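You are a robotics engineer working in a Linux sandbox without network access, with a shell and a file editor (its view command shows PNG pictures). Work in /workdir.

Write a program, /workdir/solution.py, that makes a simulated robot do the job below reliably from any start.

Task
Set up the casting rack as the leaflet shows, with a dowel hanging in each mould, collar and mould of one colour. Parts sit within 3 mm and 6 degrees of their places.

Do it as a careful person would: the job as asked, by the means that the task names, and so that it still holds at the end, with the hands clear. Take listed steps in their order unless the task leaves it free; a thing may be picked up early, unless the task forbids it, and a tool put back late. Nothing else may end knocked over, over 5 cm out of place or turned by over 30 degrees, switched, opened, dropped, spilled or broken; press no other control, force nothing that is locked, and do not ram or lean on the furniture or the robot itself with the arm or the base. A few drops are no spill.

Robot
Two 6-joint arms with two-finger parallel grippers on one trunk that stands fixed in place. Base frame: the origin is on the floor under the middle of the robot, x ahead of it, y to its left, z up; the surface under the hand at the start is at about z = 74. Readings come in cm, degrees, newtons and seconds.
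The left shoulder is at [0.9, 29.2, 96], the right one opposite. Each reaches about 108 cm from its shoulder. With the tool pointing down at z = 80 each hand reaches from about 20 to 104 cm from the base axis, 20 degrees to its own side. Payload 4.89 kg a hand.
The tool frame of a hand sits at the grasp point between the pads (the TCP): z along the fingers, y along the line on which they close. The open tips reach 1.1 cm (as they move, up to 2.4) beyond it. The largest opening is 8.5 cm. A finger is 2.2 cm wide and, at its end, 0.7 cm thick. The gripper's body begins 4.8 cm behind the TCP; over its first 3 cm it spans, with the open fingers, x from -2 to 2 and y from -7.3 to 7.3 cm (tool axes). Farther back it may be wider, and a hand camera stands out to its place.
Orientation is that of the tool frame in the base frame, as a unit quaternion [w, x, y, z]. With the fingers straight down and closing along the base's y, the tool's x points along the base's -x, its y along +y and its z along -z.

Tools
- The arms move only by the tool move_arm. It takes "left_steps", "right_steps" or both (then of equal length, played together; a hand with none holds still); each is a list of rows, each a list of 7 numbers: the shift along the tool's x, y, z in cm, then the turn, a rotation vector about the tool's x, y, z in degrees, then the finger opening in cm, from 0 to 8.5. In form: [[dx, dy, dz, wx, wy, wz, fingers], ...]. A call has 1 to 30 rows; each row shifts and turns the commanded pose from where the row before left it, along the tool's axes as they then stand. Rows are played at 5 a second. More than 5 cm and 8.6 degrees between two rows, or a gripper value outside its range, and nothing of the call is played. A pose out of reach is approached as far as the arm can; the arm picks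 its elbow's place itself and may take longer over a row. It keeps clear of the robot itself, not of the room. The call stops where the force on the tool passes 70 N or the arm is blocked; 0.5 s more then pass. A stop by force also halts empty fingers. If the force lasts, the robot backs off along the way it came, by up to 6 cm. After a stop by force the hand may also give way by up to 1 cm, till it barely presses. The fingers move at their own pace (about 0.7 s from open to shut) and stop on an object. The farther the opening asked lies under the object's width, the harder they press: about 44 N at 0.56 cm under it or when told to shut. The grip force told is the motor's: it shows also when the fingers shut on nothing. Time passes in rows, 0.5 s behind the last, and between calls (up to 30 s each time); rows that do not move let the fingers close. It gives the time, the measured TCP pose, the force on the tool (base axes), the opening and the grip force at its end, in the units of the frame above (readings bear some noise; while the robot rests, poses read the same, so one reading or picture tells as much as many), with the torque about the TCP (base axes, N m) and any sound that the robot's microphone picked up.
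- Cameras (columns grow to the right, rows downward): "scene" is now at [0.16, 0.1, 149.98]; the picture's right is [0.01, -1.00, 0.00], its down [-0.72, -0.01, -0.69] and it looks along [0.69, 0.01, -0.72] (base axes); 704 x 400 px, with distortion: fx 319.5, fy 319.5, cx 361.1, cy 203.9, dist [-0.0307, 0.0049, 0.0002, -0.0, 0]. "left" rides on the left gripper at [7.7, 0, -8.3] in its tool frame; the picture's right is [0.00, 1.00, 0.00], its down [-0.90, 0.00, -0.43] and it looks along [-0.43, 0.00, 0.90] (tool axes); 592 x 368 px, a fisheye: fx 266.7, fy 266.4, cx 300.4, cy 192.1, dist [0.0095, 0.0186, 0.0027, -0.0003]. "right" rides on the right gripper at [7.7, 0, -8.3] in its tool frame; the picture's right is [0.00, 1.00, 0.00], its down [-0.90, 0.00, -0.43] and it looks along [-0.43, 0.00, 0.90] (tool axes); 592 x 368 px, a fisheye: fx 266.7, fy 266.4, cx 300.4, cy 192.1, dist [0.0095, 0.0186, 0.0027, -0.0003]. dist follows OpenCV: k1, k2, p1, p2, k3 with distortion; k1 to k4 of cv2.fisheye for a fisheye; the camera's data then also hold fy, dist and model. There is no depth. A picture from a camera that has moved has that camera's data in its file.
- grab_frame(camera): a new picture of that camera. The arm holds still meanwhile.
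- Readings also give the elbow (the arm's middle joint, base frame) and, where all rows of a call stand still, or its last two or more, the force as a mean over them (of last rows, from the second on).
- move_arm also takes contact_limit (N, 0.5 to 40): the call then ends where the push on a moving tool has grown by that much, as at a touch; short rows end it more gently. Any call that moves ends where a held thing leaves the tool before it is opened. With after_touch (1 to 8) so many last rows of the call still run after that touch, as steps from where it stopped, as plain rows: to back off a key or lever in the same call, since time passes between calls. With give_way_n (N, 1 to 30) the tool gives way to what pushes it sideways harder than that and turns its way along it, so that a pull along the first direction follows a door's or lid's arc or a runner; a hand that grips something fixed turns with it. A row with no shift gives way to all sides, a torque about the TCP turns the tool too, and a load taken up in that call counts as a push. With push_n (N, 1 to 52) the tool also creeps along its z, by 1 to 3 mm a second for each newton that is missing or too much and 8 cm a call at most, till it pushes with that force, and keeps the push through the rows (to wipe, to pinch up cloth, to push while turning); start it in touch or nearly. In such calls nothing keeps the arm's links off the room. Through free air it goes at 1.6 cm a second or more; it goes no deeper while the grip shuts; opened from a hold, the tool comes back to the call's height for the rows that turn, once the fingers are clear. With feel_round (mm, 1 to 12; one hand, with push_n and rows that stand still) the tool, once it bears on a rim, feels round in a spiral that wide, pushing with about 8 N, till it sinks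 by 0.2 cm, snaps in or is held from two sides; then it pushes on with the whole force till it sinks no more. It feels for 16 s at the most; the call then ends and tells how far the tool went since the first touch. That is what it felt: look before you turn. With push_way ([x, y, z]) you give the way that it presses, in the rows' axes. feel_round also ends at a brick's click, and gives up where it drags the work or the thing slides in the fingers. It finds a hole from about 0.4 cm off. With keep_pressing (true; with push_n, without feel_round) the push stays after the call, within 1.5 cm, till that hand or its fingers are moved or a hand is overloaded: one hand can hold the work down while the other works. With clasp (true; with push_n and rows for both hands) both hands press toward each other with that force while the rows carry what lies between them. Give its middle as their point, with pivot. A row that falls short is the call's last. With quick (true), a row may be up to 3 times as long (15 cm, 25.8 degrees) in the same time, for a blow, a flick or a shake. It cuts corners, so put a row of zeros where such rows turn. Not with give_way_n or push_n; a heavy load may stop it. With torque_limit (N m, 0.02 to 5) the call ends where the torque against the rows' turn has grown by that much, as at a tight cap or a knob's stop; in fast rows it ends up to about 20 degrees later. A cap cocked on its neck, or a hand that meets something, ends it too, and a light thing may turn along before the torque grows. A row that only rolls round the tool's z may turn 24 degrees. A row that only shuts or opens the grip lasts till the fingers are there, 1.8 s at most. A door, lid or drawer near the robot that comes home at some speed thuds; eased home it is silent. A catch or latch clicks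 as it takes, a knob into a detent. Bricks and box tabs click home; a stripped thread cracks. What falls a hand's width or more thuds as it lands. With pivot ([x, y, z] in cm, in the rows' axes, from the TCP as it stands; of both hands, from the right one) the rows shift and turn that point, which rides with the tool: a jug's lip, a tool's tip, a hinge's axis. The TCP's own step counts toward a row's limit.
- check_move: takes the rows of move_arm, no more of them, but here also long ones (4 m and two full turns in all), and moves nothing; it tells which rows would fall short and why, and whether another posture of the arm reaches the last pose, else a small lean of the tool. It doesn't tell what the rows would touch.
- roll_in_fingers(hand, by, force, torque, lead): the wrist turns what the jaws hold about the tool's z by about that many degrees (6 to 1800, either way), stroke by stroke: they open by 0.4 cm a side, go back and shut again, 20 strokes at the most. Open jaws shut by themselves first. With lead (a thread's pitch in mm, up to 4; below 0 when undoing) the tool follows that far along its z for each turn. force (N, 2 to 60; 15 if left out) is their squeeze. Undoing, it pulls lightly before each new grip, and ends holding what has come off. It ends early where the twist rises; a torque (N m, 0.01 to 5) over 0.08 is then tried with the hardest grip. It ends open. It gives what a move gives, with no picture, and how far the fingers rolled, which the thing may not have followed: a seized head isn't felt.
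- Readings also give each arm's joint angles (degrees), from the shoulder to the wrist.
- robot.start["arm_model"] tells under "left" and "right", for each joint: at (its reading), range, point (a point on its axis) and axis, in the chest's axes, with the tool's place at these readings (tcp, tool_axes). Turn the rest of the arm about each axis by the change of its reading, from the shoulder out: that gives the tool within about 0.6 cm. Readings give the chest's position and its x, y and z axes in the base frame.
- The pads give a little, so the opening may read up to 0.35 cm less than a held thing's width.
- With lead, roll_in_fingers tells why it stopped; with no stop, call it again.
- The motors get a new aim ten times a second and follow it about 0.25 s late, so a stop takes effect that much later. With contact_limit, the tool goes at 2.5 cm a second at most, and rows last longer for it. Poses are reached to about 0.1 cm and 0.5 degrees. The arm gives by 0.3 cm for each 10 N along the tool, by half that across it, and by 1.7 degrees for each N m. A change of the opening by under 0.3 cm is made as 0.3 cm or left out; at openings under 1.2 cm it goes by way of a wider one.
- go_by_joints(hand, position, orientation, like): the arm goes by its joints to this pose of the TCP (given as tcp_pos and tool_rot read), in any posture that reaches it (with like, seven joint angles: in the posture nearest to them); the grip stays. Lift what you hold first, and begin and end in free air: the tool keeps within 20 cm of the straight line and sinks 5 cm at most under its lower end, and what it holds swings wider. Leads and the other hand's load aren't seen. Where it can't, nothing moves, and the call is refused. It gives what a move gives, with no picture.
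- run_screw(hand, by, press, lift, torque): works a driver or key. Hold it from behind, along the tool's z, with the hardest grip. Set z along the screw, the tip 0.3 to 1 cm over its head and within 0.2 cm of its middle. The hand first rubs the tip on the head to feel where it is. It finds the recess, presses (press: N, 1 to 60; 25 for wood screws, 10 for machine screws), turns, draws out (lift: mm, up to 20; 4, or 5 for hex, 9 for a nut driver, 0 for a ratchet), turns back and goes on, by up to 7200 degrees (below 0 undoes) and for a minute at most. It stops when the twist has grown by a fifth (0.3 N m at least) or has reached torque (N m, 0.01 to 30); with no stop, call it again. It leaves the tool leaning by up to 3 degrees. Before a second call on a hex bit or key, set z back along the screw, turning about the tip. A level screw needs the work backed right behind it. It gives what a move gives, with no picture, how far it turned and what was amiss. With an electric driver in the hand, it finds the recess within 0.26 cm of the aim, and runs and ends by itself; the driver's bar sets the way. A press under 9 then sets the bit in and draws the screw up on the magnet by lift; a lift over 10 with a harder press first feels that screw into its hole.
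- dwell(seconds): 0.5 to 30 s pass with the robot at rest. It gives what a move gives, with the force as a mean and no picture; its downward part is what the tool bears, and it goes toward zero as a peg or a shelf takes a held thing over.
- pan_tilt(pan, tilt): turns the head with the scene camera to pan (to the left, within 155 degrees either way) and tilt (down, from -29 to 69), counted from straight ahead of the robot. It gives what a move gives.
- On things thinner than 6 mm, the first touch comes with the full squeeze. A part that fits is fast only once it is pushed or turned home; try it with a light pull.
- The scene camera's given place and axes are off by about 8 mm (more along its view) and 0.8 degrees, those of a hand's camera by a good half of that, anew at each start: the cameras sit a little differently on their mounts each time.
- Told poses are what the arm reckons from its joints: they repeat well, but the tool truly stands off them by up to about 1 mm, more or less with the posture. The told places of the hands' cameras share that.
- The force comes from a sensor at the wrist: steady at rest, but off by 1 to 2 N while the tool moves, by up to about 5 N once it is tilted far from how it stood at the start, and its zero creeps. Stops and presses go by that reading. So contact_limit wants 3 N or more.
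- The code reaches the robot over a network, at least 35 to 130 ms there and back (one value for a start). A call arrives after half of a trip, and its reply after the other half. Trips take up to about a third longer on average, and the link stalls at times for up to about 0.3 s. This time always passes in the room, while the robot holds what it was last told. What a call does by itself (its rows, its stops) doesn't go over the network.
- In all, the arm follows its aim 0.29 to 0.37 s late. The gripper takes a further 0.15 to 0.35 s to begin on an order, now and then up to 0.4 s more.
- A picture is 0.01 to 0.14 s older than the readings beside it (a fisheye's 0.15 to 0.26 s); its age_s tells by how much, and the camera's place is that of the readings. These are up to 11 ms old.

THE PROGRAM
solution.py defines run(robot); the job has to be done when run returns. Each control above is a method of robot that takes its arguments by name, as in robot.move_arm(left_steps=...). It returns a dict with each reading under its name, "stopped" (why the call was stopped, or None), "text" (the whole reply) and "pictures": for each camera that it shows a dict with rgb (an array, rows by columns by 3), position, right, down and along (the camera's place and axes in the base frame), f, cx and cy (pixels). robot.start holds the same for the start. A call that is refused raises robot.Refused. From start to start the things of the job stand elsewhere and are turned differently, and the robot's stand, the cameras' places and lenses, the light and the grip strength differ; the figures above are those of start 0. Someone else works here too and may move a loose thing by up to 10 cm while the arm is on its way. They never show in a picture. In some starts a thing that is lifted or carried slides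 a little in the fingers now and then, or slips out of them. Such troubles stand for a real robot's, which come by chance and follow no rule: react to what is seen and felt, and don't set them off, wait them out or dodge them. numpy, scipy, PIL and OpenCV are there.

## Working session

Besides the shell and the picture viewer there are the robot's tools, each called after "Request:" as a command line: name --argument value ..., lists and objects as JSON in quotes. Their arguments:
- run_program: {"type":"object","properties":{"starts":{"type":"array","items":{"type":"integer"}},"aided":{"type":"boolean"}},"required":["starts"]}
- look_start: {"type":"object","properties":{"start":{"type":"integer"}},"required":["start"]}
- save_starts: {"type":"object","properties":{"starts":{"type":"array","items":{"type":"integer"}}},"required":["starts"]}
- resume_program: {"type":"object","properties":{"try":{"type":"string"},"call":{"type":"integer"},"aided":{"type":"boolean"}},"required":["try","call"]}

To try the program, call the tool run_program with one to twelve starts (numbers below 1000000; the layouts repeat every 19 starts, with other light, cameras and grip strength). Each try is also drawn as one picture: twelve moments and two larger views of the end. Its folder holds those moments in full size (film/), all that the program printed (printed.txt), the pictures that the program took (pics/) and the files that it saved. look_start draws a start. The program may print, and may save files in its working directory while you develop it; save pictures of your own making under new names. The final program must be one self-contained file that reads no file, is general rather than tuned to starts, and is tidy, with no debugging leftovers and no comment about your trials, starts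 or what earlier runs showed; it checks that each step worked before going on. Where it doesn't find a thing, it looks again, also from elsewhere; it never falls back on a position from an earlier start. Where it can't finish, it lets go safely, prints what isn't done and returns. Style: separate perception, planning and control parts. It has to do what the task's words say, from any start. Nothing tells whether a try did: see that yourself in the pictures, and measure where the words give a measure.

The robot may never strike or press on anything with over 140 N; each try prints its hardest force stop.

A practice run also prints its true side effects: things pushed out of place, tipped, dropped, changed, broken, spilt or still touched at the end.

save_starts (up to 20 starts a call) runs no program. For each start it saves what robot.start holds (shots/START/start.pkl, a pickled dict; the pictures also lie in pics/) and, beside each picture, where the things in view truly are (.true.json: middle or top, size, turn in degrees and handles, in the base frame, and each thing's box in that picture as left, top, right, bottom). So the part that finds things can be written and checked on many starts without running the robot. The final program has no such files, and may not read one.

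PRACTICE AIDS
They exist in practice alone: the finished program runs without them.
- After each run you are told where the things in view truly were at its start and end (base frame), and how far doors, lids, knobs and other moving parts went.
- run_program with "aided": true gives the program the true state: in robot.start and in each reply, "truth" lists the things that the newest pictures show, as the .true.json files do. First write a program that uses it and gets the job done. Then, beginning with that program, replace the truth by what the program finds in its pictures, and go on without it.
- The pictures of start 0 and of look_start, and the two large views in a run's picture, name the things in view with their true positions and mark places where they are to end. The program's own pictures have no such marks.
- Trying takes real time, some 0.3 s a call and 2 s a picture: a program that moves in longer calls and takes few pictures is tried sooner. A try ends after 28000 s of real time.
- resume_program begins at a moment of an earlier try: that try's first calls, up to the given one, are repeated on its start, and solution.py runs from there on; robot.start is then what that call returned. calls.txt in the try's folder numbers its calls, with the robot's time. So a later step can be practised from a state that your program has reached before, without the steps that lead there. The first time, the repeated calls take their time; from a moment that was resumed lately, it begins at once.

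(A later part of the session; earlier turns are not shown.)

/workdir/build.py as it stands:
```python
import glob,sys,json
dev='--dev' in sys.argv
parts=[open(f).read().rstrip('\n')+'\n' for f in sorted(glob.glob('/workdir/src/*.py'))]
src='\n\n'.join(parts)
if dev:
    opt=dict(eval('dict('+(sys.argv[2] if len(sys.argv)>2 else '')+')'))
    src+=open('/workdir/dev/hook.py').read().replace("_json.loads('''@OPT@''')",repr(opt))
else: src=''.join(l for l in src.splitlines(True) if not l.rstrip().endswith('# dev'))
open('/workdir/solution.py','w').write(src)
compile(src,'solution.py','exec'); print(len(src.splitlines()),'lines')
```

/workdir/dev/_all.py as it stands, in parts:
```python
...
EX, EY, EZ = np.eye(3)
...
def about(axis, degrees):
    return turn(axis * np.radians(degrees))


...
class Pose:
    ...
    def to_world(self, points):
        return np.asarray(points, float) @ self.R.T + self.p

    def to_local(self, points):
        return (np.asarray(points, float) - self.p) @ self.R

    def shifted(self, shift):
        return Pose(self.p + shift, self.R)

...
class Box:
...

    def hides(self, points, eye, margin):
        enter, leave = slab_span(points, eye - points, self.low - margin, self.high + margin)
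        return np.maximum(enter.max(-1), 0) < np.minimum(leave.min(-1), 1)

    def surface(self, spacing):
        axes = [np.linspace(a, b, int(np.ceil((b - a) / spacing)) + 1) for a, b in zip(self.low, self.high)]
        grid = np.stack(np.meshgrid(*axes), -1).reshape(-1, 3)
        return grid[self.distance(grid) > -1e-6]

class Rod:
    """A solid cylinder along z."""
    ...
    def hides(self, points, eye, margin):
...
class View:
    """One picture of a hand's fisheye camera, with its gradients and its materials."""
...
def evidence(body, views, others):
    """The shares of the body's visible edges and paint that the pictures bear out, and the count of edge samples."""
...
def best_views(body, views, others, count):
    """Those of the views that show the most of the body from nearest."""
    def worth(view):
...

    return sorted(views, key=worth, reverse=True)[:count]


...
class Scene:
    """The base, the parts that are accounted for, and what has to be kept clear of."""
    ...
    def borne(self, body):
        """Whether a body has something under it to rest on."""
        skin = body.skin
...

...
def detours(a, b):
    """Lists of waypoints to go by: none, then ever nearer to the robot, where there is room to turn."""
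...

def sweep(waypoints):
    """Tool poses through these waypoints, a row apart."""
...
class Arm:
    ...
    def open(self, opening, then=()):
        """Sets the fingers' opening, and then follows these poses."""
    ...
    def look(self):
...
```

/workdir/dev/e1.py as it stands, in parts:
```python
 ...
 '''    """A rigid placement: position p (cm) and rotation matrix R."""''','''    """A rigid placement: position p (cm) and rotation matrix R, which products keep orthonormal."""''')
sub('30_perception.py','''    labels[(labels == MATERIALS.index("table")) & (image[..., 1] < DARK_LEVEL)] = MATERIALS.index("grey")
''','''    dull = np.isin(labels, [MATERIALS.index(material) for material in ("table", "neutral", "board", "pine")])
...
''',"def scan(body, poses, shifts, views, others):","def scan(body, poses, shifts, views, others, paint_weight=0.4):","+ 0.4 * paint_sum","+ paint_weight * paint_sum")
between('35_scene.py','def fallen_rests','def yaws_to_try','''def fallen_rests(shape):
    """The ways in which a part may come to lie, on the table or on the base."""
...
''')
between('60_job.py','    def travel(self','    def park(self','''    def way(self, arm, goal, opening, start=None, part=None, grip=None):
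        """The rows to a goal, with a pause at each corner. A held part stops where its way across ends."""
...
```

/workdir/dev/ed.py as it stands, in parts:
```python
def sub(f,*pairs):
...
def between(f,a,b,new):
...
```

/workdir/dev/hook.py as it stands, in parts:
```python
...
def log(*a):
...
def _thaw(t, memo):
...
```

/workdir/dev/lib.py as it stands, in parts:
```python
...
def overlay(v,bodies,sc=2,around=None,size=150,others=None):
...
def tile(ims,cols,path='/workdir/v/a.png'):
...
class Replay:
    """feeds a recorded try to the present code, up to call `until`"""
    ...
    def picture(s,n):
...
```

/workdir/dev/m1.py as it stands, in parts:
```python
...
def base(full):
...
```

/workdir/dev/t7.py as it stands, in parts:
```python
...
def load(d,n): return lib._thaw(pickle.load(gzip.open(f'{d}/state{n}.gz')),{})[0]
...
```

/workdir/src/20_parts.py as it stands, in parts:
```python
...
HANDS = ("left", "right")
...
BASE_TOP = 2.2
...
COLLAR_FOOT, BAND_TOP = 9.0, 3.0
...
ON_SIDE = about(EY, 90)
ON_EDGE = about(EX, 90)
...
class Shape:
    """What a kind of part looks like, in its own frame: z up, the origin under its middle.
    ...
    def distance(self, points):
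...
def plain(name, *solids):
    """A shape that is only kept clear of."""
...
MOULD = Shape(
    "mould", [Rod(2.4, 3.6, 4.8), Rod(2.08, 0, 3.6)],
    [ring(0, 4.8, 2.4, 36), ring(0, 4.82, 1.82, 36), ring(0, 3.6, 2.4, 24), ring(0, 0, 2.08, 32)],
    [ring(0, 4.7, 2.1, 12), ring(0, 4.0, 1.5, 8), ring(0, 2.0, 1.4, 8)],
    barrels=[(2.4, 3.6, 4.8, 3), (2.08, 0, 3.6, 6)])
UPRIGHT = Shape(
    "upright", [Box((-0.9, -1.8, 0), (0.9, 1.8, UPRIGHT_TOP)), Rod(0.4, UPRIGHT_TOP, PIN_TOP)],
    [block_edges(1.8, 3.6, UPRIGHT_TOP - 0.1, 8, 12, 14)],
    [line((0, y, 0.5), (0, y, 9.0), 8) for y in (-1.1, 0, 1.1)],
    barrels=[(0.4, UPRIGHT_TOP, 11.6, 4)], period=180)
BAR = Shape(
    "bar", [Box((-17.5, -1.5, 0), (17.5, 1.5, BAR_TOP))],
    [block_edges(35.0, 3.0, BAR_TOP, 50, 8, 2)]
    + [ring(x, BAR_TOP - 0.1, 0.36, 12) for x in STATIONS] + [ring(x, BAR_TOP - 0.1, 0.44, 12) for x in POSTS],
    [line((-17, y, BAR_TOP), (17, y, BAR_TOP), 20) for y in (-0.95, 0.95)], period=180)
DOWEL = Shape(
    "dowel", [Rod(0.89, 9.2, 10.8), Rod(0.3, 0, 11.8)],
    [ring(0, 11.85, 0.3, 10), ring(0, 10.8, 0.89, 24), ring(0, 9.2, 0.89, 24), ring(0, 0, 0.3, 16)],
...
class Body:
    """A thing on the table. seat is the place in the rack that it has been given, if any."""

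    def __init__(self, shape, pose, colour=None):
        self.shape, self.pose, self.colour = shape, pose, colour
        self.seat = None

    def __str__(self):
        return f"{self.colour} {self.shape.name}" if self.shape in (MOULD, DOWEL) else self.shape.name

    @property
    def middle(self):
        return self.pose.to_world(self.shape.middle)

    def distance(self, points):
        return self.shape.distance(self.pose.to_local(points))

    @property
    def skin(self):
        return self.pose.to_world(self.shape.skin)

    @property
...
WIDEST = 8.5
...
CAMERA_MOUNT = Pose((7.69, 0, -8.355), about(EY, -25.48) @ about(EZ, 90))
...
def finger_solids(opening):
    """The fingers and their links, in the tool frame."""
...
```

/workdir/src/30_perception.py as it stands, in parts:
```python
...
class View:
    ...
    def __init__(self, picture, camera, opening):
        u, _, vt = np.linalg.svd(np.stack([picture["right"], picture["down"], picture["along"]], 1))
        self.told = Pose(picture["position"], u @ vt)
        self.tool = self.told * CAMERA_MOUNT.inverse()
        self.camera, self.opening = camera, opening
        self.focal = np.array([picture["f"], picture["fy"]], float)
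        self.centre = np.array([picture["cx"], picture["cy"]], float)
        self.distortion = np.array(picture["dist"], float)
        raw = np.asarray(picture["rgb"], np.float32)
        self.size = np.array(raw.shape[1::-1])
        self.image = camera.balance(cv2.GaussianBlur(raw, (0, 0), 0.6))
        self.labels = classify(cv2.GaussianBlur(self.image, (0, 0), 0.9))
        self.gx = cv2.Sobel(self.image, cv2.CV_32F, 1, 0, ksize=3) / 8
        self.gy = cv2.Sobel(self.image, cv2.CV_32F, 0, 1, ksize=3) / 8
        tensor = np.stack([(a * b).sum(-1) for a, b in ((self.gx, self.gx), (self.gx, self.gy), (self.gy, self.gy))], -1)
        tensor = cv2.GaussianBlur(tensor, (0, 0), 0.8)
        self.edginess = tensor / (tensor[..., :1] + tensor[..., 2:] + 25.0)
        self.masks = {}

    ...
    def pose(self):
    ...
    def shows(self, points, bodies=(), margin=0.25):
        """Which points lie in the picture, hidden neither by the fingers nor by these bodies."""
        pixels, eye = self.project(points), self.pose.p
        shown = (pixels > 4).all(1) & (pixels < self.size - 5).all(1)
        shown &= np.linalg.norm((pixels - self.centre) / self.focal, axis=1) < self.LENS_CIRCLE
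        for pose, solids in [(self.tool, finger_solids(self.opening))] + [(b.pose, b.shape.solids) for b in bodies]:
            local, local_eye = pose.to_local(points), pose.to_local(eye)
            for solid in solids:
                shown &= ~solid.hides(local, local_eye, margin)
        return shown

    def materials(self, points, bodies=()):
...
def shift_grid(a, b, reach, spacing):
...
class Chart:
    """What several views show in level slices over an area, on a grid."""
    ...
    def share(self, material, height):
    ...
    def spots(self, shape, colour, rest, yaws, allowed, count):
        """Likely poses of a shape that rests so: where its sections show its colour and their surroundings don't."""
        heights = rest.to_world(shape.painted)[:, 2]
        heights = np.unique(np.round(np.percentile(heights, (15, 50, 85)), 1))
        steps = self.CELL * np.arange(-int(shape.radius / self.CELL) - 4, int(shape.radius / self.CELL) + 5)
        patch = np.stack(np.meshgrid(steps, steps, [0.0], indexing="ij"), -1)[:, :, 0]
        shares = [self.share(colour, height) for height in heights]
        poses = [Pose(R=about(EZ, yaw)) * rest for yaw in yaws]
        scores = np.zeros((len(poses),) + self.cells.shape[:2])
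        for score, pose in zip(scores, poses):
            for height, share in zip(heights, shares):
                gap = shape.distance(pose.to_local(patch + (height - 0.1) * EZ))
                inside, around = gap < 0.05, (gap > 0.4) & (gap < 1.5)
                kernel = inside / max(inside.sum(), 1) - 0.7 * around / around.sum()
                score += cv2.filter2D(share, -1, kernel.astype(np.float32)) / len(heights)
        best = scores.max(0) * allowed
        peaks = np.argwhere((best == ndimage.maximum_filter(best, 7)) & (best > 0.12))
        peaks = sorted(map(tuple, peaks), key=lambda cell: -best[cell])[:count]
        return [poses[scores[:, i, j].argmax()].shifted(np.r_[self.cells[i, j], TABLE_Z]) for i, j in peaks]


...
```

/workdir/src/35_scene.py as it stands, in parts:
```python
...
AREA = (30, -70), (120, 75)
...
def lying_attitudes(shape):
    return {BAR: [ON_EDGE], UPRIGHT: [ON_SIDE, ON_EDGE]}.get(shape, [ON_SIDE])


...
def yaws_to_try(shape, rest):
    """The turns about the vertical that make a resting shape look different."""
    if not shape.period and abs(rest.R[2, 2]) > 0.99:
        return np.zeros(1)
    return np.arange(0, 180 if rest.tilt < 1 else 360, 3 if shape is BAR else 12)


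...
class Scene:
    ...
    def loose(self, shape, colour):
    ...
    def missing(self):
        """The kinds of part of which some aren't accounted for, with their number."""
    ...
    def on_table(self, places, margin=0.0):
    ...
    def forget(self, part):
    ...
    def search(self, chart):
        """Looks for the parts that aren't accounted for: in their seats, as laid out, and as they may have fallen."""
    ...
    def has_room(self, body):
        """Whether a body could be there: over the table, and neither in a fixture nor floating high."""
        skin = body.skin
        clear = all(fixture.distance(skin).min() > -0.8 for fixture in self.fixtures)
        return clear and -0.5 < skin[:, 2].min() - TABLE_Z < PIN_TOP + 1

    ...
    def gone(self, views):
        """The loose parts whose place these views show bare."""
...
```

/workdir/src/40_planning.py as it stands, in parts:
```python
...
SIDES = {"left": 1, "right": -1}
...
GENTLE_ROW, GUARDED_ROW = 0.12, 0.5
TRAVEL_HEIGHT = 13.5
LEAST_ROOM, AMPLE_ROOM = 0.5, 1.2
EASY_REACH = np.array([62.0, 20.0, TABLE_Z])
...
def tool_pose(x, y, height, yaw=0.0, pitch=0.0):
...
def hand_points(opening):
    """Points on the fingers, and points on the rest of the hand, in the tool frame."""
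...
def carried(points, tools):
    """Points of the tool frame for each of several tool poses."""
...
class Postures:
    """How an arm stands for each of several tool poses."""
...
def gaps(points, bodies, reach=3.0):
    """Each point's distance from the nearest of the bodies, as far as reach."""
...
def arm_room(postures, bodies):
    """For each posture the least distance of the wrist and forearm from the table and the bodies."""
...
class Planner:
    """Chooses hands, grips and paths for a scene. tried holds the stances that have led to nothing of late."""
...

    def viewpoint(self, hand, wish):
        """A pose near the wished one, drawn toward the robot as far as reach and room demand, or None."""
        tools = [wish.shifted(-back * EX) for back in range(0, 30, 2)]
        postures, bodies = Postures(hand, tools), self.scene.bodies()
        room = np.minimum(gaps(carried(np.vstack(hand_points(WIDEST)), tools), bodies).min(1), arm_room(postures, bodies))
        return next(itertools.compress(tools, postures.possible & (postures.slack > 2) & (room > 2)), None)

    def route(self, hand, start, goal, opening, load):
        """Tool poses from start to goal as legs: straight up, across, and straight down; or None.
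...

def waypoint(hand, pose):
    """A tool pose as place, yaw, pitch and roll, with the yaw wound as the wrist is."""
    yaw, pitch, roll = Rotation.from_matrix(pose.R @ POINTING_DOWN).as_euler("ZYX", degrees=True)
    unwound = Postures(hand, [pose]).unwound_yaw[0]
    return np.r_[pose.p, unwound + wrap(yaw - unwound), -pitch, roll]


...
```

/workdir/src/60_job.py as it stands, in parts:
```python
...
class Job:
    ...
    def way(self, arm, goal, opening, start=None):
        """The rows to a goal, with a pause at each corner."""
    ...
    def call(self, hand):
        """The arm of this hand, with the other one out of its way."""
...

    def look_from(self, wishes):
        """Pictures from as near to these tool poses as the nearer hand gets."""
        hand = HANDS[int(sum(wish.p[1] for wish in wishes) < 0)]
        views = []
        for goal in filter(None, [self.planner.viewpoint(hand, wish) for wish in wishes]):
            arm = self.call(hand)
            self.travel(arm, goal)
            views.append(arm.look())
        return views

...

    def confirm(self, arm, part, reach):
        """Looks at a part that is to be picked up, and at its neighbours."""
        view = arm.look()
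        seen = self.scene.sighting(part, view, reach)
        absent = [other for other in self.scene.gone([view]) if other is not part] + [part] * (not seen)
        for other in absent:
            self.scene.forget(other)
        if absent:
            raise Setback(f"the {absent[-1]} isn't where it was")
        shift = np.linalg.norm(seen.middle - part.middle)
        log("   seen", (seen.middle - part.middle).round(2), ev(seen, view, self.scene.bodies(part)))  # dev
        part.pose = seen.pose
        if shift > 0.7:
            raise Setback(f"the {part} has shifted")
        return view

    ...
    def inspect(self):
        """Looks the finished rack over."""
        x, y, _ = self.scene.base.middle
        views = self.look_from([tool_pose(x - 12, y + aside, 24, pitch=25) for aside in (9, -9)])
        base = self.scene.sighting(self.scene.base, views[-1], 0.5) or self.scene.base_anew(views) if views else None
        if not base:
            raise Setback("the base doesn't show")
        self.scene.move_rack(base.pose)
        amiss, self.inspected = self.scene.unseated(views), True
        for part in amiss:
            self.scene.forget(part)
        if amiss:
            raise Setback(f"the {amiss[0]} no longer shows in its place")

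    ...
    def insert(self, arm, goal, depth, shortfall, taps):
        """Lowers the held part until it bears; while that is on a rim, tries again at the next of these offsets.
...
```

View /workdir/v/a.png

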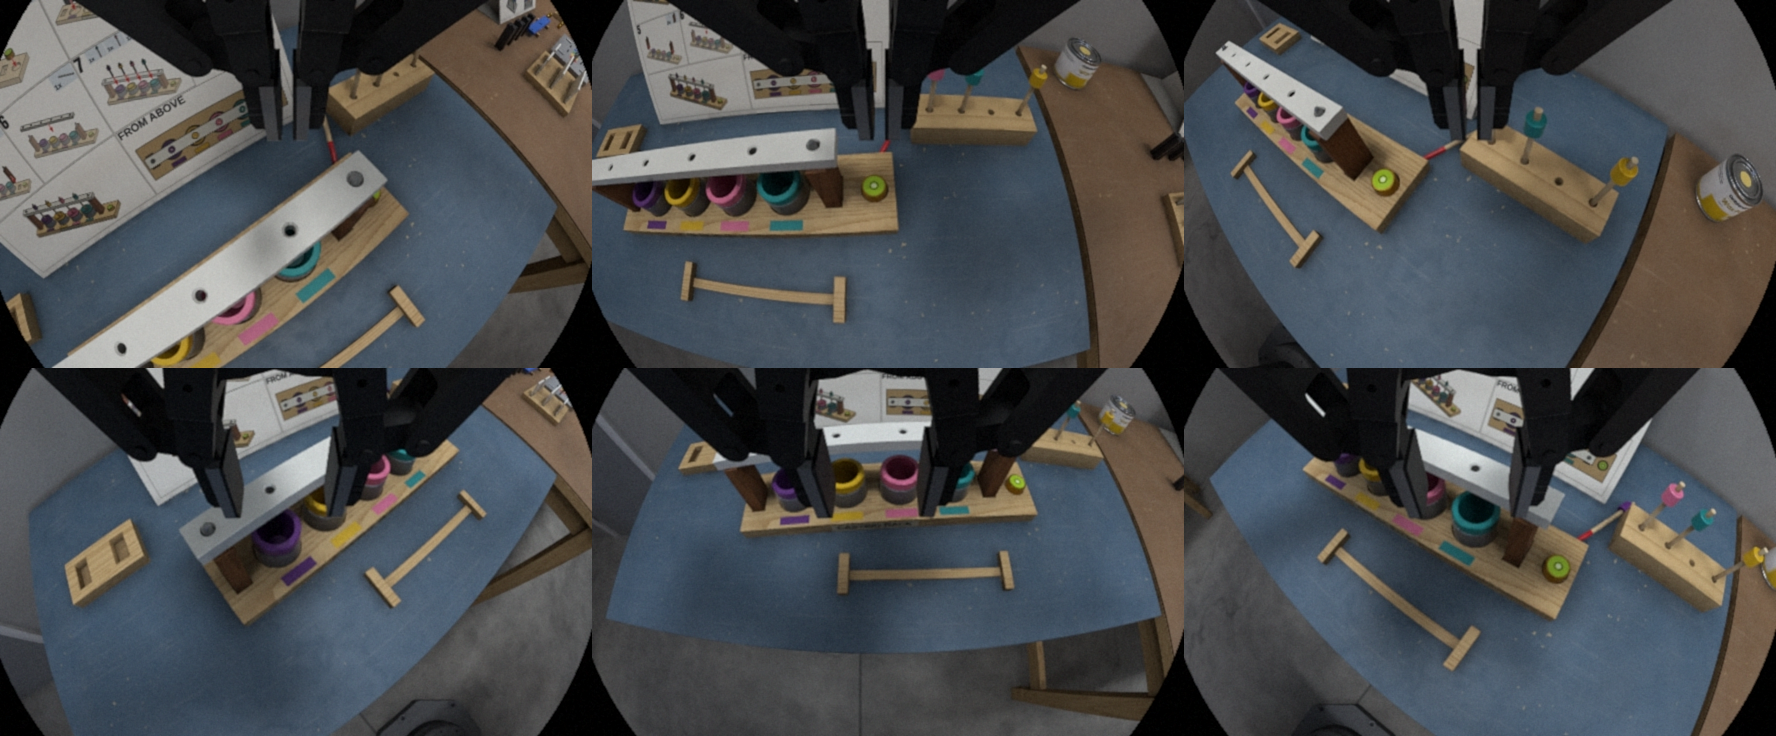

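```bash
cd /workdir; cp -r src /tmp/src_015; python3 - <<'E'
import sys; sys.path.insert(0,'dev')
from ed import *
f='20_parts.py'
sub(f,'''DOWEL = Shape(
    "dowel", [Rod(0.89, 9.2, 10.8), Rod(0.3, 0, 11.8)],''','''COLLAR, BAND = Rod(0.89, 9.2, 10.8), Rod(0.3, 0, BAND_TOP)
DOWEL = Shape(
    "dowel", [COLLAR, Rod(0.3, 0, 11.8)],''',
'''    @property
    def skin(self):
        return self.pose.to_world(self.shape.skin)
''','''    def hides(self, points, eye, margin):
        points, eye = self.pose.to_local(points), self.pose.to_local(eye)
        return np.any([solid.hides(points, eye, margin) for solid in self.shape.solids], axis=0)

    @property
    def skin(self):
        return self.pose.to_world(self.shape.skin)
''')
f='30_perception.py'
sub(f,'''        for pose, solids in [(self.tool, finger_solids(self.opening))] + [(b.pose, b.shape.solids) for b in bodies]:
            local, local_eye = pose.to_local(points), pose.to_local(eye)
            for solid in solids:
                shown &= ~solid.hides(local, local_eye, margin)
        return shown
''','''        for body in [self.fingers, *bodies]:
            shown &= ~body.hides(points, eye, margin)
        return shown
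''','''        self.camera, self.opening = camera, opening
''','''        self.camera, self.opening = camera, opening
        self.fingers = Body(plain("fingers", *finger_solids(opening)), self.tool)
''','''        steps = self.CELL * np.arange(-int(shape.radius / self.CELL) - 4, int(shape.radius / self.CELL) + 5)
        patch = np.stack(np.meshgrid(steps, steps, [0.0], indexing="ij"), -1)[:, :, 0]
        shares = [self.share(colour, height) for height in heights]
''','''        sections = [(shape, height, self.share(colour, height)) for height in heights]
        if shape is DOWEL and rest.tilt > 45:
            collar, band = rest.to_world([(COLLAR.top + COLLAR.bottom) / 2 * EZ, BAND_TOP / 2 * EZ])[:, 2] + 0.1
            sections = [(COLLAR, collar, self.share(colour, collar)), (BAND, band, self.share("pink", band))]
        steps = self.CELL * np.arange(-int(shape.radius / self.CELL) - 4, int(shape.radius / self.CELL) + 5)
        patch = np.stack(np.meshgrid(steps, steps, [0.0], indexing="ij"), -1)[:, :, 0]
''','''            for height, share in zip(heights, shares):
                gap = shape.distance(''','''            for solid, height, share in sections:
                gap = solid.distance(''','''kernel.astype(np.float32)) / len(heights)''','''kernel.astype(np.float32)) / len(sections)''')
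f='35_scene.py'
sub(f,'''    return {BAR: [ON_EDGE], UPRIGHT: [ON_SIDE, ON_EDGE]}.get(shape, [ON_SIDE])
''','''    """How a part may lie; one with a collar or a lip lies aslant."""
    aslant = {DOWEL: [about(EY, 86.3)], MOULD: [about(EY, 85)]}
    return {BAR: [ON_EDGE], UPRIGHT: [ON_SIDE, ON_EDGE], **aslant}.get(shape, [ON_SIDE])
''','''3 if shape is BAR else 12)''','''{BAR: 3, DOWEL: 6}.get(shape, 12))''',
'''        """Whether a body could be there: over the table, and neither in a fixture nor floating high."""
        skin = body.skin
        clear = all(fixture.distance(skin).min() > -0.8 for fixture in self.fixtures)
''','''        """Whether a body could be there: over the table, and neither inside another nor floating high."""
        skin = body.skin
        clear = all(other.distance(skin).min() > -0.8 for other in self.bodies())
''')
f='40_planning.py'
sub(f,'''    def viewpoint(self, hand, wish):
        """A pose near the wished one, drawn toward the robot as far as reach and room demand, or None."""
        tools = [wish.shifted(-back * EX) for back in range(0, 30, 2)]
        postures, bodies = Postures(hand, tools), self.scene.bodies()
        room = np.minimum(gaps(carried(np.vstack(hand_points(WIDEST)), tools), bodies).min(1), arm_room(postures, bodies))
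        return next(itertools.compress(tools, postures.possible & (postures.slack > 2) & (room > 2)), None)
''','''    def roomy(self, hand, tools):
        """Those of these poses that the open hand takes with ease."""
        postures, bodies = Postures(hand, tools), self.scene.bodies()
        points = carried(np.vstack(hand_points(WIDEST))[::3], tools)
        room = np.minimum(gaps(points, bodies).min(1), arm_room(postures, bodies))
        return list(itertools.compress(tools, postures.possible & (postures.slack > 2) & (room > 2)))

    def viewpoint(self, hand, wish):
        """A pose near the wished one, drawn toward the robot as far as reach and room demand, or None."""
        return next(iter(self.roomy(hand, [wish.shifted(-back * EX) for back in range(0, 30, 2)])), None)

    def outlooks(self, place):
        """Hands and poses from which to search the table, so that each shows what the earlier ones showed least."""
        scene, bodies = self.scene, self.scene.bodies()
        points, spots = [shift_grid(EX, EY, 60, spacing) + scene.table[0].p + EZ for spacing in (2.5, 6)]
        points, spots = points[scene.on_table(points)], spots[scene.on_table(spots, -4.0)]
        points[scene.base.distance(points) < 0] += BASE_TOP * EZ
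        points = points[gaps(points, bodies) > 0]
        worth = np.exp(-np.linalg.norm((points - place)[:, :2], axis=1) / 8) + 0.01
        stances = [(hand, tool) for hand, side in SIDES.items() for tool in self.roomy(hand, [
            tool_pose(x, y, SEARCH_HEIGHT, yaw, pitch)
            for x, y, _ in spots if side * y > -6 for yaw in range(-80, 81, 40) for pitch in (0, 20)])]
        clear = np.array([clearness(tool, points, bodies) for _, tool in stances])
        eyes = np.array([(tool * CAMERA_MOUNT).p for _, tool in stances])
        for _ in range(MOST_OUTLOOKS if stances else 0):
            best = (clear @ worth).argmax()
            yield stances[best]
            worth *= 1 - 0.6 * clear[best]
            clear[np.linalg.norm(eyes - eyes[best], axis=1) < 9] *= 0.3
''','''def waypoint(hand, pose):''','''def clearness(tool, points, bodies):
    """How well a hand's camera would show each point from this pose, beside the fingers and past the bodies."""
    camera = tool * CAMERA_MOUNT
    right, down, along = camera.to_local(points).T
    shown = (np.abs(right) < along) & (down > -0.6 * along) & (down < 0.1 * along)
    for body in bodies:
        shown[shown] = ~body.hides(points[shown], camera.p, 0.5)
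    return shown * np.minimum(1, (28 / np.linalg.norm(points - camera.p, axis=1)) ** 2)


def waypoint(hand, pose):''','''TRAVEL_HEIGHT = 13.5
''','''TRAVEL_HEIGHT, SEARCH_HEIGHT = 13.5, 19.0
MOST_OUTLOOKS = 18
''')
f='60_job.py'
between(f,'    def look_from(self','    def confirm(self','''    def look_from(self, hand, pose):
        """A picture from this pose, with the fingers wide open."""
        arm = self.call(hand)
        arm.open(WIDEST, self.way(arm, pose, WIDEST))
        return arm.look()

    def find_missing(self):
        """Looks for the parts that aren't accounted for, first where one was lost and then over the whole table."""
        outlooks, views = self.planner.outlooks(self.scene.last_loss), []
        while self.scene.missing():
            batch = [self.look_from(*outlook) for outlook in itertools.islice(outlooks, 3)]
            if not batch:
                break
            views += batch
            for part in self.scene.gone(batch):
                self.scene.forget(part)
            self.scene.search(Chart(views, *AREA))
            log("  find", [(str(p), p.middle.round(1), round(p.pose.tilt)) for p in self.scene.parts[-1:]], [str(Body(a, None, c)) for a, c, _ in self.scene.missing()])  # dev

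''')
sub(f,'''        views = self.look_from([tool_pose(x - 12, y + aside, 24, pitch=25) for aside in (9, -9)])
''','''        hand = HANDS[int(y < 0)]
        poses = [self.planner.viewpoint(hand, tool_pose(x - 12, y + aside, 24, pitch=25)) for aside in (9, -9)]
        views = [self.look_from(hand, pose) for pose in poses if pose]
''')
E
cat > dev/t10.py <<'E'
from t7 import *
sc=load('runs/015_start27',0); pl=Planner(sc)
sc.forget(sc.loose(DOWEL,'purple')[0])
t=time.time()
for h,p in pl.outlooks(np.array([82.9,-19.3,95])): print(h,waypoint(h,p).round(), round(time.time()-t,1), bool(pl.route(h,tool_pose(52,48*SIDES[h],30),p,WIDEST,None)))
E
python3 dev/t10.py; cat dev/r.py
```

```text
right [ 82. -23.  93.   0.  -0.   0.] 1.3 True
right [ 82. -29.  93.  80.  20.   0.] 1.3 True
right [ 88. -11.  93.   0.  -0.   0.] 1.3 True
right [ 70. -29.  93.  40.  20.   0.] 1.3 True
right [ 88. -23.  93.  40.  -0.   0.] 1.3 True
right [ 64. -17.  93.   0.  20.   0.] 1.3 True
right [ 82. -41.  93.  80.  20.   0.] 1.3 True
right [ 70. -17.  93.  40.  20.   0.] 1.3 True
left [82. 19. 93.  0. -0.  0.] 1.3 True
right [ 58. -29.  93.   0.  20.   0.] 1.3 True
left [58. 19. 93.  0. 20.  0.] 1.4 True
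right [ 94. -41.  93.  80.  20.   0.] 1.4 True
left [ 88.  19.  93. -40.  20.   0.] 1.4 True
right [ 88. -11.  93. -80.  -0.   0.] 1.4 True
left [ 82.  43.  93. -80.  20.  -0.] 1.4 True
right [ 94. -29.  93.  80.  20.   0.] 1.4 True
left [58. -5. 93.  0. 20.  0.] 1.4 True
left [ 88.  31.  93. -40.  20.   0.] 1.4 True
# replay a try up to a call; shows overlays of the evidence() calls made on the listed pictures
from lib import *
import lib
def replay(d,until,show=(),quiet=True):
    R=Replay(d,until); seen={}
    ev0=lib.evidence; V0=lib.View
    class V(V0):
        def __init__(s,*a): V0.__init__(s,*a); s.n=R.n; views[R.n]=s if (R.n in show or not show) else None
    views={}
    lib.View=V
    def evs(body,vs,others):
        e=ev0(body,vs,others)
        if len(vs)==1 and vs[0].n in show: seen.setdefault(vs[0].n,[]).append((body.at(body.pose),[o.at(o.pose) for o in others],e))
        return e
    lib.evidence=evs
    if quiet: lib.log=lambda *a:None
    job=Job(R)
    try: job.do()
    except (End,GiveUp,Setback) as e: print('end',R.n,repr(e))
    lib.evidence=ev0; lib.View=V0
    return job,views,seen
if __name__=='__main__':
    d=sys.argv[1]; show=[int(x) for x in sys.argv[2:]]
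    job,views,seen=replay(d,max(show),show); ims=[]
    for n in show:
        bs={}
        for b,o,e in seen.get(n,[]):
            print(n,b,np.round(e,2),b.pose.p.round(2),round(b.pose.tilt,1)); bs.setdefault((b.shape,b.colour),(b,o))
        v=views[n]; im=overlay(v,[],sc=1.25)
        for b,o in bs.values():
            x=overlay(v,[b],sc=1.25,others=o); m=(x!=overlay(v,[],sc=1.25)).any(-1); im[m]=x[m]
        ims.append(im)
    tile(ims,2)
```

```bash
cd /workdir; cat > dev/t11.py <<'E'
# search offline: RUN state-run state-n shape colour pics...
from t7 import *
def views_of(d,state,ns):
    st=lib._thaw(pickle.load(gzip.open(state)),{}); cams=dict(zip(HANDS,[s[0] for s in st[1:]])); R=Replay(d); vs=[]
    for n in ns:
        c,p=R.picture(n); v=View(p,cams[c],R.calls[n-2][2][c+'_grip_width']); v.n=n; vs.append(v)
    return st[0],vs
def trace():
    g0=lib.Scene.guesses
    def g(self,chart,shape,colour,count,rests,free):
        r=g0(self,chart,shape,colour,count,rests,free)
        for s,b in r:
            o=self.bodies(); e=evidence(b,best_views(b,chart.views,o,4),o)
            print('  guess',b,b.middle.round(1),round(b.pose.tilt),np.round(e,2),round(s,2),self.borne(b))
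        return r
    lib.Scene.guesses=g
if __name__=='__main__':
    d,state,name=sys.argv[1:4]; ns=[int(x) for x in sys.argv[4:]]
    sc,vs=views_of(d,state,ns); trace()
    sc.forget([p for p in sc.parts if str(p)==name and not p.seat][0]); t=time.time()
    sc.search(Chart(vs,*AREA)); p=sc.parts[-1]; print(p,p.middle.round(2),p.pose.tilt,sc.missing(),time.time()-t)
    tile([overlay(v,[p],sc=1,others=sc.bodies()) for v in vs],3)
E
rm -f v/a.png; python3 dev/t11.py runs/015_start27 runs/015_start27/state0.gz 'purple dowel' 11 13 15 18 20 22
```

```text
  guess purple dowel [ 86.5 -21.   74.8] 84 [ 0.72  0.5  95.  ] 0.97 True
  guess purple dowel [ 91.9 -24.4  76.4] 85 [ 0.5   0.62 92.  ] 0.0 True
  guess purple dowel [70.9 -4.7 76.5] 86 [3.6e-01 1.0e-02 3.7e+02] 0.0 True
  guess purple dowel [71.7 13.2 81.8] 0 [  0.36   0.31 228.  ] 0.0 True
  guess purple dowel [71.9  5.1 82.2] 3 [  0.48   0.37 272.  ] 0.0 True
purple dowel [ 86.52 -21.02  74.84] 84.47837736228084 [] 5.917096376419067
```

```bash
cd /workdir; python3 build.py --dev "state='/workdir/runs/013_start27/state155.gz',drop=[('dowel',0.55)],seats=1,exec='Scene.due_seats=lambda self:self.steps[5][:1]'"
```

```text
2158 lines
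```

Request:
resume_program --try "013_start27" --call 155

```text
start 27: the program ran to its end; ended at 985 s after 150 calls; force stops 0; side effects: none; picture: runs/016_start27/film.png
truly, at the start (base frame, cm): casting rack base middle [75.3, -0.2, 75.1], turned -87.0 degrees; round spirit level middle [85.2, -4.2, 74.9], turned -143.0 degrees; mould jacket middle [61.2, 24.8, 75.7], turned 79.0 degrees; silicone mould middle [72.4, -27.8, 76.4], turned 169.0 degrees; collared dowel middle [86.6, -33.6, 80.4], turned 90.0 degrees; mould jacket middle [63.8, 36.4, 75.7], turned -178.0 degrees; silicone mould middle [70.2, -39.8, 76.4], turned 167.0 degrees; collared dowel middle [86.8, -37.6, 80.4], turned 90.0 degrees; mould jacket middle [73.4, 25.4, 75.7], turned 105.0 degrees; silicone mould middle [60.5, -38.0, 76.4], turned -111.0 degrees; collared dowel middle [86.7, -25.0, 80.4], turned 90.0 degrees; mould jacket middle [70.9, 41.3, 75.7], turned -169.0 degrees; silicone mould middle [98.3, -39.1, 76.4], turned -150.0 degrees; collared dowel middle [86.4, -29.2, 80.4], turned 90.0 degrees; rack upright middle [100.6, 34.2, 80.0], turned 157.0 degrees; rack upright middle [85.9, 22.5, 80.0], turned 3.0 degrees
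truly, at the end (base frame, cm): casting rack base middle [75.3, -0.2, 75.1], turned -87.0 degrees; round spirit level middle [76.4, -18.2, 76.5], turned -158.0 degrees; mould jacket middle [75.4, -1.4, 77.0], turned 64.0 degrees; silicone mould middle [74.6, 12.1, 77.7], turned -161.0 degrees; collared dowel middle [84.2, -20.9, 77.1], turned 158.0 degrees; mould jacket middle [75.8, -8.2, 77.0], turned 150.0 degrees; silicone mould middle [75.1, 5.5, 77.7], turned -148.0 degrees; collared dowel middle [86.6, -37.6, 80.4], turned 90.0 degrees; mould jacket middle [74.6, 12.2, 77.0], turned 90.0 degrees; silicone mould middle [75.5, -1.4, 77.7], turned -81.0 degrees; collared dowel middle [86.5, -25.0, 80.4], turned 99.0 degrees; mould jacket middle [75.0, 5.4, 77.0], turned 161.0 degrees; silicone mould middle [75.9, -8.2, 77.7], turned -135.0 degrees; collared dowel middle [86.6, -29.2, 80.4], turned 90.0 degrees; rack upright middle [74.3, 17.8, 80.7], turned 93.0 degrees; rack upright middle [76.1, -13.6, 80.7], turned -87.0 degrees
[1] purple dowel False right 1.0 1.78 [ 87. -33.  87. -75.   9.   1.] 0.0
[3]    seen [-0.05  0.01 -0.  ] e0.88 p0.91 n71
[5]    seen [0.02 0.04 0.  ] e0.89 p0.97 n69
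[7]    grip 1.78 1.73 [-0.2  0.3  1.4]
[8] DROP purple dowel [ 82.9 -19.3  95. ]
Looking again: the purple dowel slipped out of the fingers.
[16]   find [('bar', array([75.3,  2.1, 85.4]), 0)] ['purple dowel']
[22]   find [('bar', array([75.3,  2.1, 85.4]), 0)] ['purple dowel']
[29]   find [('bar', array([75.3,  2.1, 85.4]), 0)] ['purple dowel']
[38]   find [('bar', array([75.3,  2.1, 85.4]), 0)] ['purple dowel']
Looking again: there is no clear way.
[44]   find [('bar', array([75.3,  2.1, 85.4]), 0)] ['purple dowel']
[50]   find [('bar', array([75.3,  2.1, 85.4]), 0)] ['purple dowel']
[57]   find [('bar', array([75.3,  2.1, 85.4]), 0)] ['purple dowel']
[66]   find [('bar', array([75.3,  2.1, 85.4]), 0)] ['purple dowel']
Looking again: there is no clear way.
[72]   find [('bar', array([75.3,  2.1, 85.4]), 0)] ['purple dowel']
[78]   find [('bar', array([75.3,  2.1, 85.4]), 0)] ['purple dowel']
[85]   find [('bar', array([75.3,  2.1, 85.4]), 0)] ['purple dowel']
[94]   find [('bar', array([75.3,  2.1, 85.4]), 0)] ['purple dowel']
Looking again: there is no clear way.
[100]   find [('bar', array([75.3,  2.1, 85.4]), 0)] ['purple dowel']
[106]   find [('bar', array([75.3,  2.1, 85.4]), 0)] ['purple dowel']
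[113]   find [('bar', array([75.3,  2.1, 85.4]), 0)] ['purple dowel']
[122]   find [('bar', array([75.3,  2.1, 85.4]), 0)] ['purple dowel']
Looking again: there is no clear way.
[128]   find [('bar', array([75.3,  2.1, 85.4]), 0)] ['purple dowel']
[134]   find [('bar', array([75.3,  2.1, 85.4]), 0)] ['purple dowel']
[141]   find [('purple dowel', array([75.4, -1.1, 92. ]), 1)] []
[141] purple dowel False left 0.3 1.78 [ 75.  -1.  98. -30.  10.  -1.] 0.0
Looking again: the purple dowel isn't where it was.
[150]   find [('purple dowel', array([ 84.5, -21.8,  77.1]), 86)] []
Stopped: no way was found to bring the purple dowel to its place.
While withdrawing: there is no clear way.
While withdrawing: there is no clear way.
While withdrawing: there is no clear way.
While withdrawing: there is no clear way.
Not done: purple dowel, yellow dowel, pink dowel, teal dowel.
real time 795 cpu 154 calls 150
```

```bash
cd /workdir; cat > dev/pics.py <<'E'
import cv2,sys,numpy as np
d=sys.argv[1]; ims=[cv2.imread(f'{d}/c{n}.png')[::-1,::-1] for n in sys.argv[2:]]
c=min(3,len(ims))
while len(ims)%c: ims.append(ims[0]*0)
cv2.imwrite('/workdir/v/a.png',np.vstack([np.hstack(ims[i:i+c]) for i in range(0,len(ims),c)]))
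E
rm -f v/a.png; ls runs/016_start27/c*.png | sed 's/.*\/c//;s/.png//' | sort -n | tr '\n' ' '; python3 dev/pics.py runs/016_start27 12 14 16 18 20 22
```

```text
3 5 12 14 16 18 20 22 24 26 29 32 35 38 40 42 44 46 48 50 52 54 57 60 63 66 68 70 72 74 76 78 80 82 85 88 91 94 96 98 100 102 104 106 108 110 113 116 119 122 124 126 128 130 132 134 136 138 141 143 145 147 150 
```

View /workdir/v/a.png

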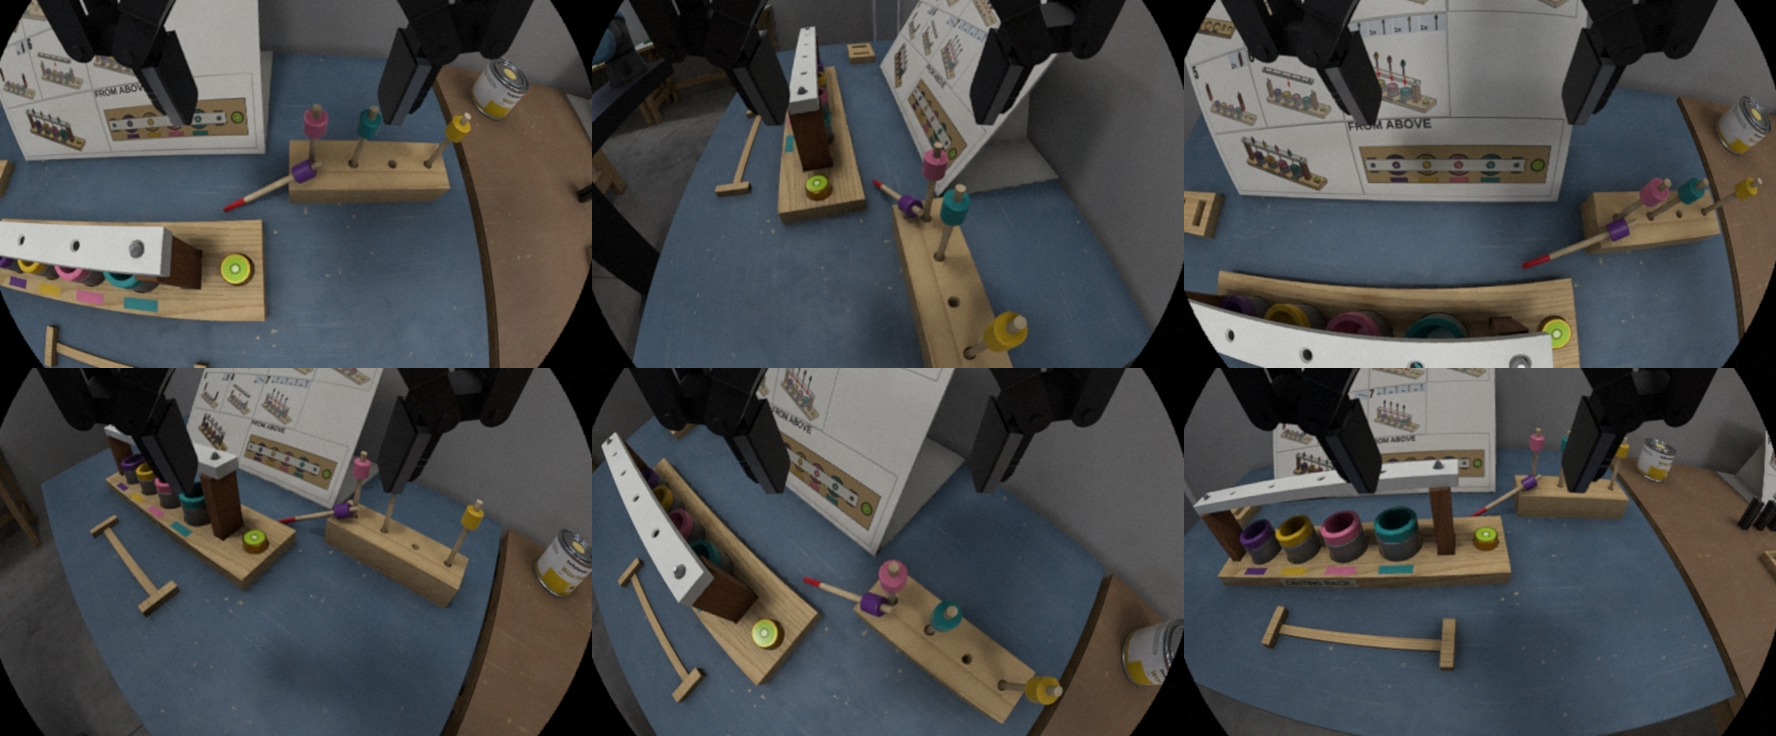

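```bash
cd /workdir; cat > dev/t12.py <<'E'
from t7 import *
st=lib._thaw(pickle.load(gzip.open('runs/016_start27/state150.gz')),{}); sc=st[0]; pl=Planner(sc)
for hand,s in zip(HANDS,st[1:]):
    start=s[1]; goal=tool_pose(52,48*SIDES[hand],30)
    ends=[waypoint(hand,p) for p in (start,goal)]; print(hand,np.round(ends))
    pts=np.vstack([p[::3] for p in hand_points(WIDEST)])
    for vias in detours(*ends):
        level = [end * (1, 1, 0, 1, 1, 1) for end in [ends[0]] + vias + [ends[1]]]
        for h in (start.p[2],goal.p[2]):
            T=[t.shifted(h*EZ) for t in sweep(level)]; P=Postures(hand,T)
            print(round(h),''.join('.' if p else 'X' for p in P.possible),P.slack.min().round(1),np.abs(P.roll).max().round(),arm_room(P,sc.bodies()).min().round(1),gaps(carried(pts,T),sc.bodies()).min())
E
python3 dev/t12.py
```

```text
left [[ 52.  48. 104.   0.  -0.   0.]
 [ 52.  48. 104.   0.  -0.   0.]]
104 .. 34.6 24.0 5.7 3.0
104 .. 34.6 24.0 5.7 3.0
104 ..... 34.6 28.0 5.7 3.0
104 ..... 34.6 28.0 5.7 3.0
104 ...... 34.6 28.0 5.7 3.0
104 ...... 34.6 28.0 5.7 3.0
104 ........... 34.6 35.0 5.7 3.0
104 ........... 34.6 35.0 5.7 3.0
104 ............ 34.6 35.0 5.7 3.0
104 ............ 34.6 35.0 5.7 3.0
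104 ... 32.3 24.0 5.7 3.0
104 ... 32.3 24.0 5.7 3.0
104 .... 32.3 24.0 5.7 3.0
104 .... 32.3 24.0 5.7 3.0
right [[ 88. -11.  93.  -0.  -0.   0.]
 [ 52. -48. 104.   0.  -0.   0.]]
93 ................... 2.4 24.0 5.7 3.0
104 X.................. -1.3 24.0 5.7 3.0
93 ........................ 2.4 24.0 5.7 3.0
104 X....................... -1.3 24.0 5.7 3.0
93 .............................. 2.4 28.0 5.7 3.0
104 X............................. -1.3 28.0 5.7 3.0
93 ........................... 2.4 24.0 5.7 3.0
104 X.......................... -1.3 24.0 5.7 3.0
93 .................................... 2.4 35.0 5.7 3.0
104 X................................... -1.3 35.0 5.7 3.0
93 ..................... 2.4 24.0 5.7 3.0
104 X.................... -1.3 24.0 5.7 3.0
93 .......................... 2.4 24.0 5.7 3.0
104 X......................... -1.3 24.0 5.7 3.0
```

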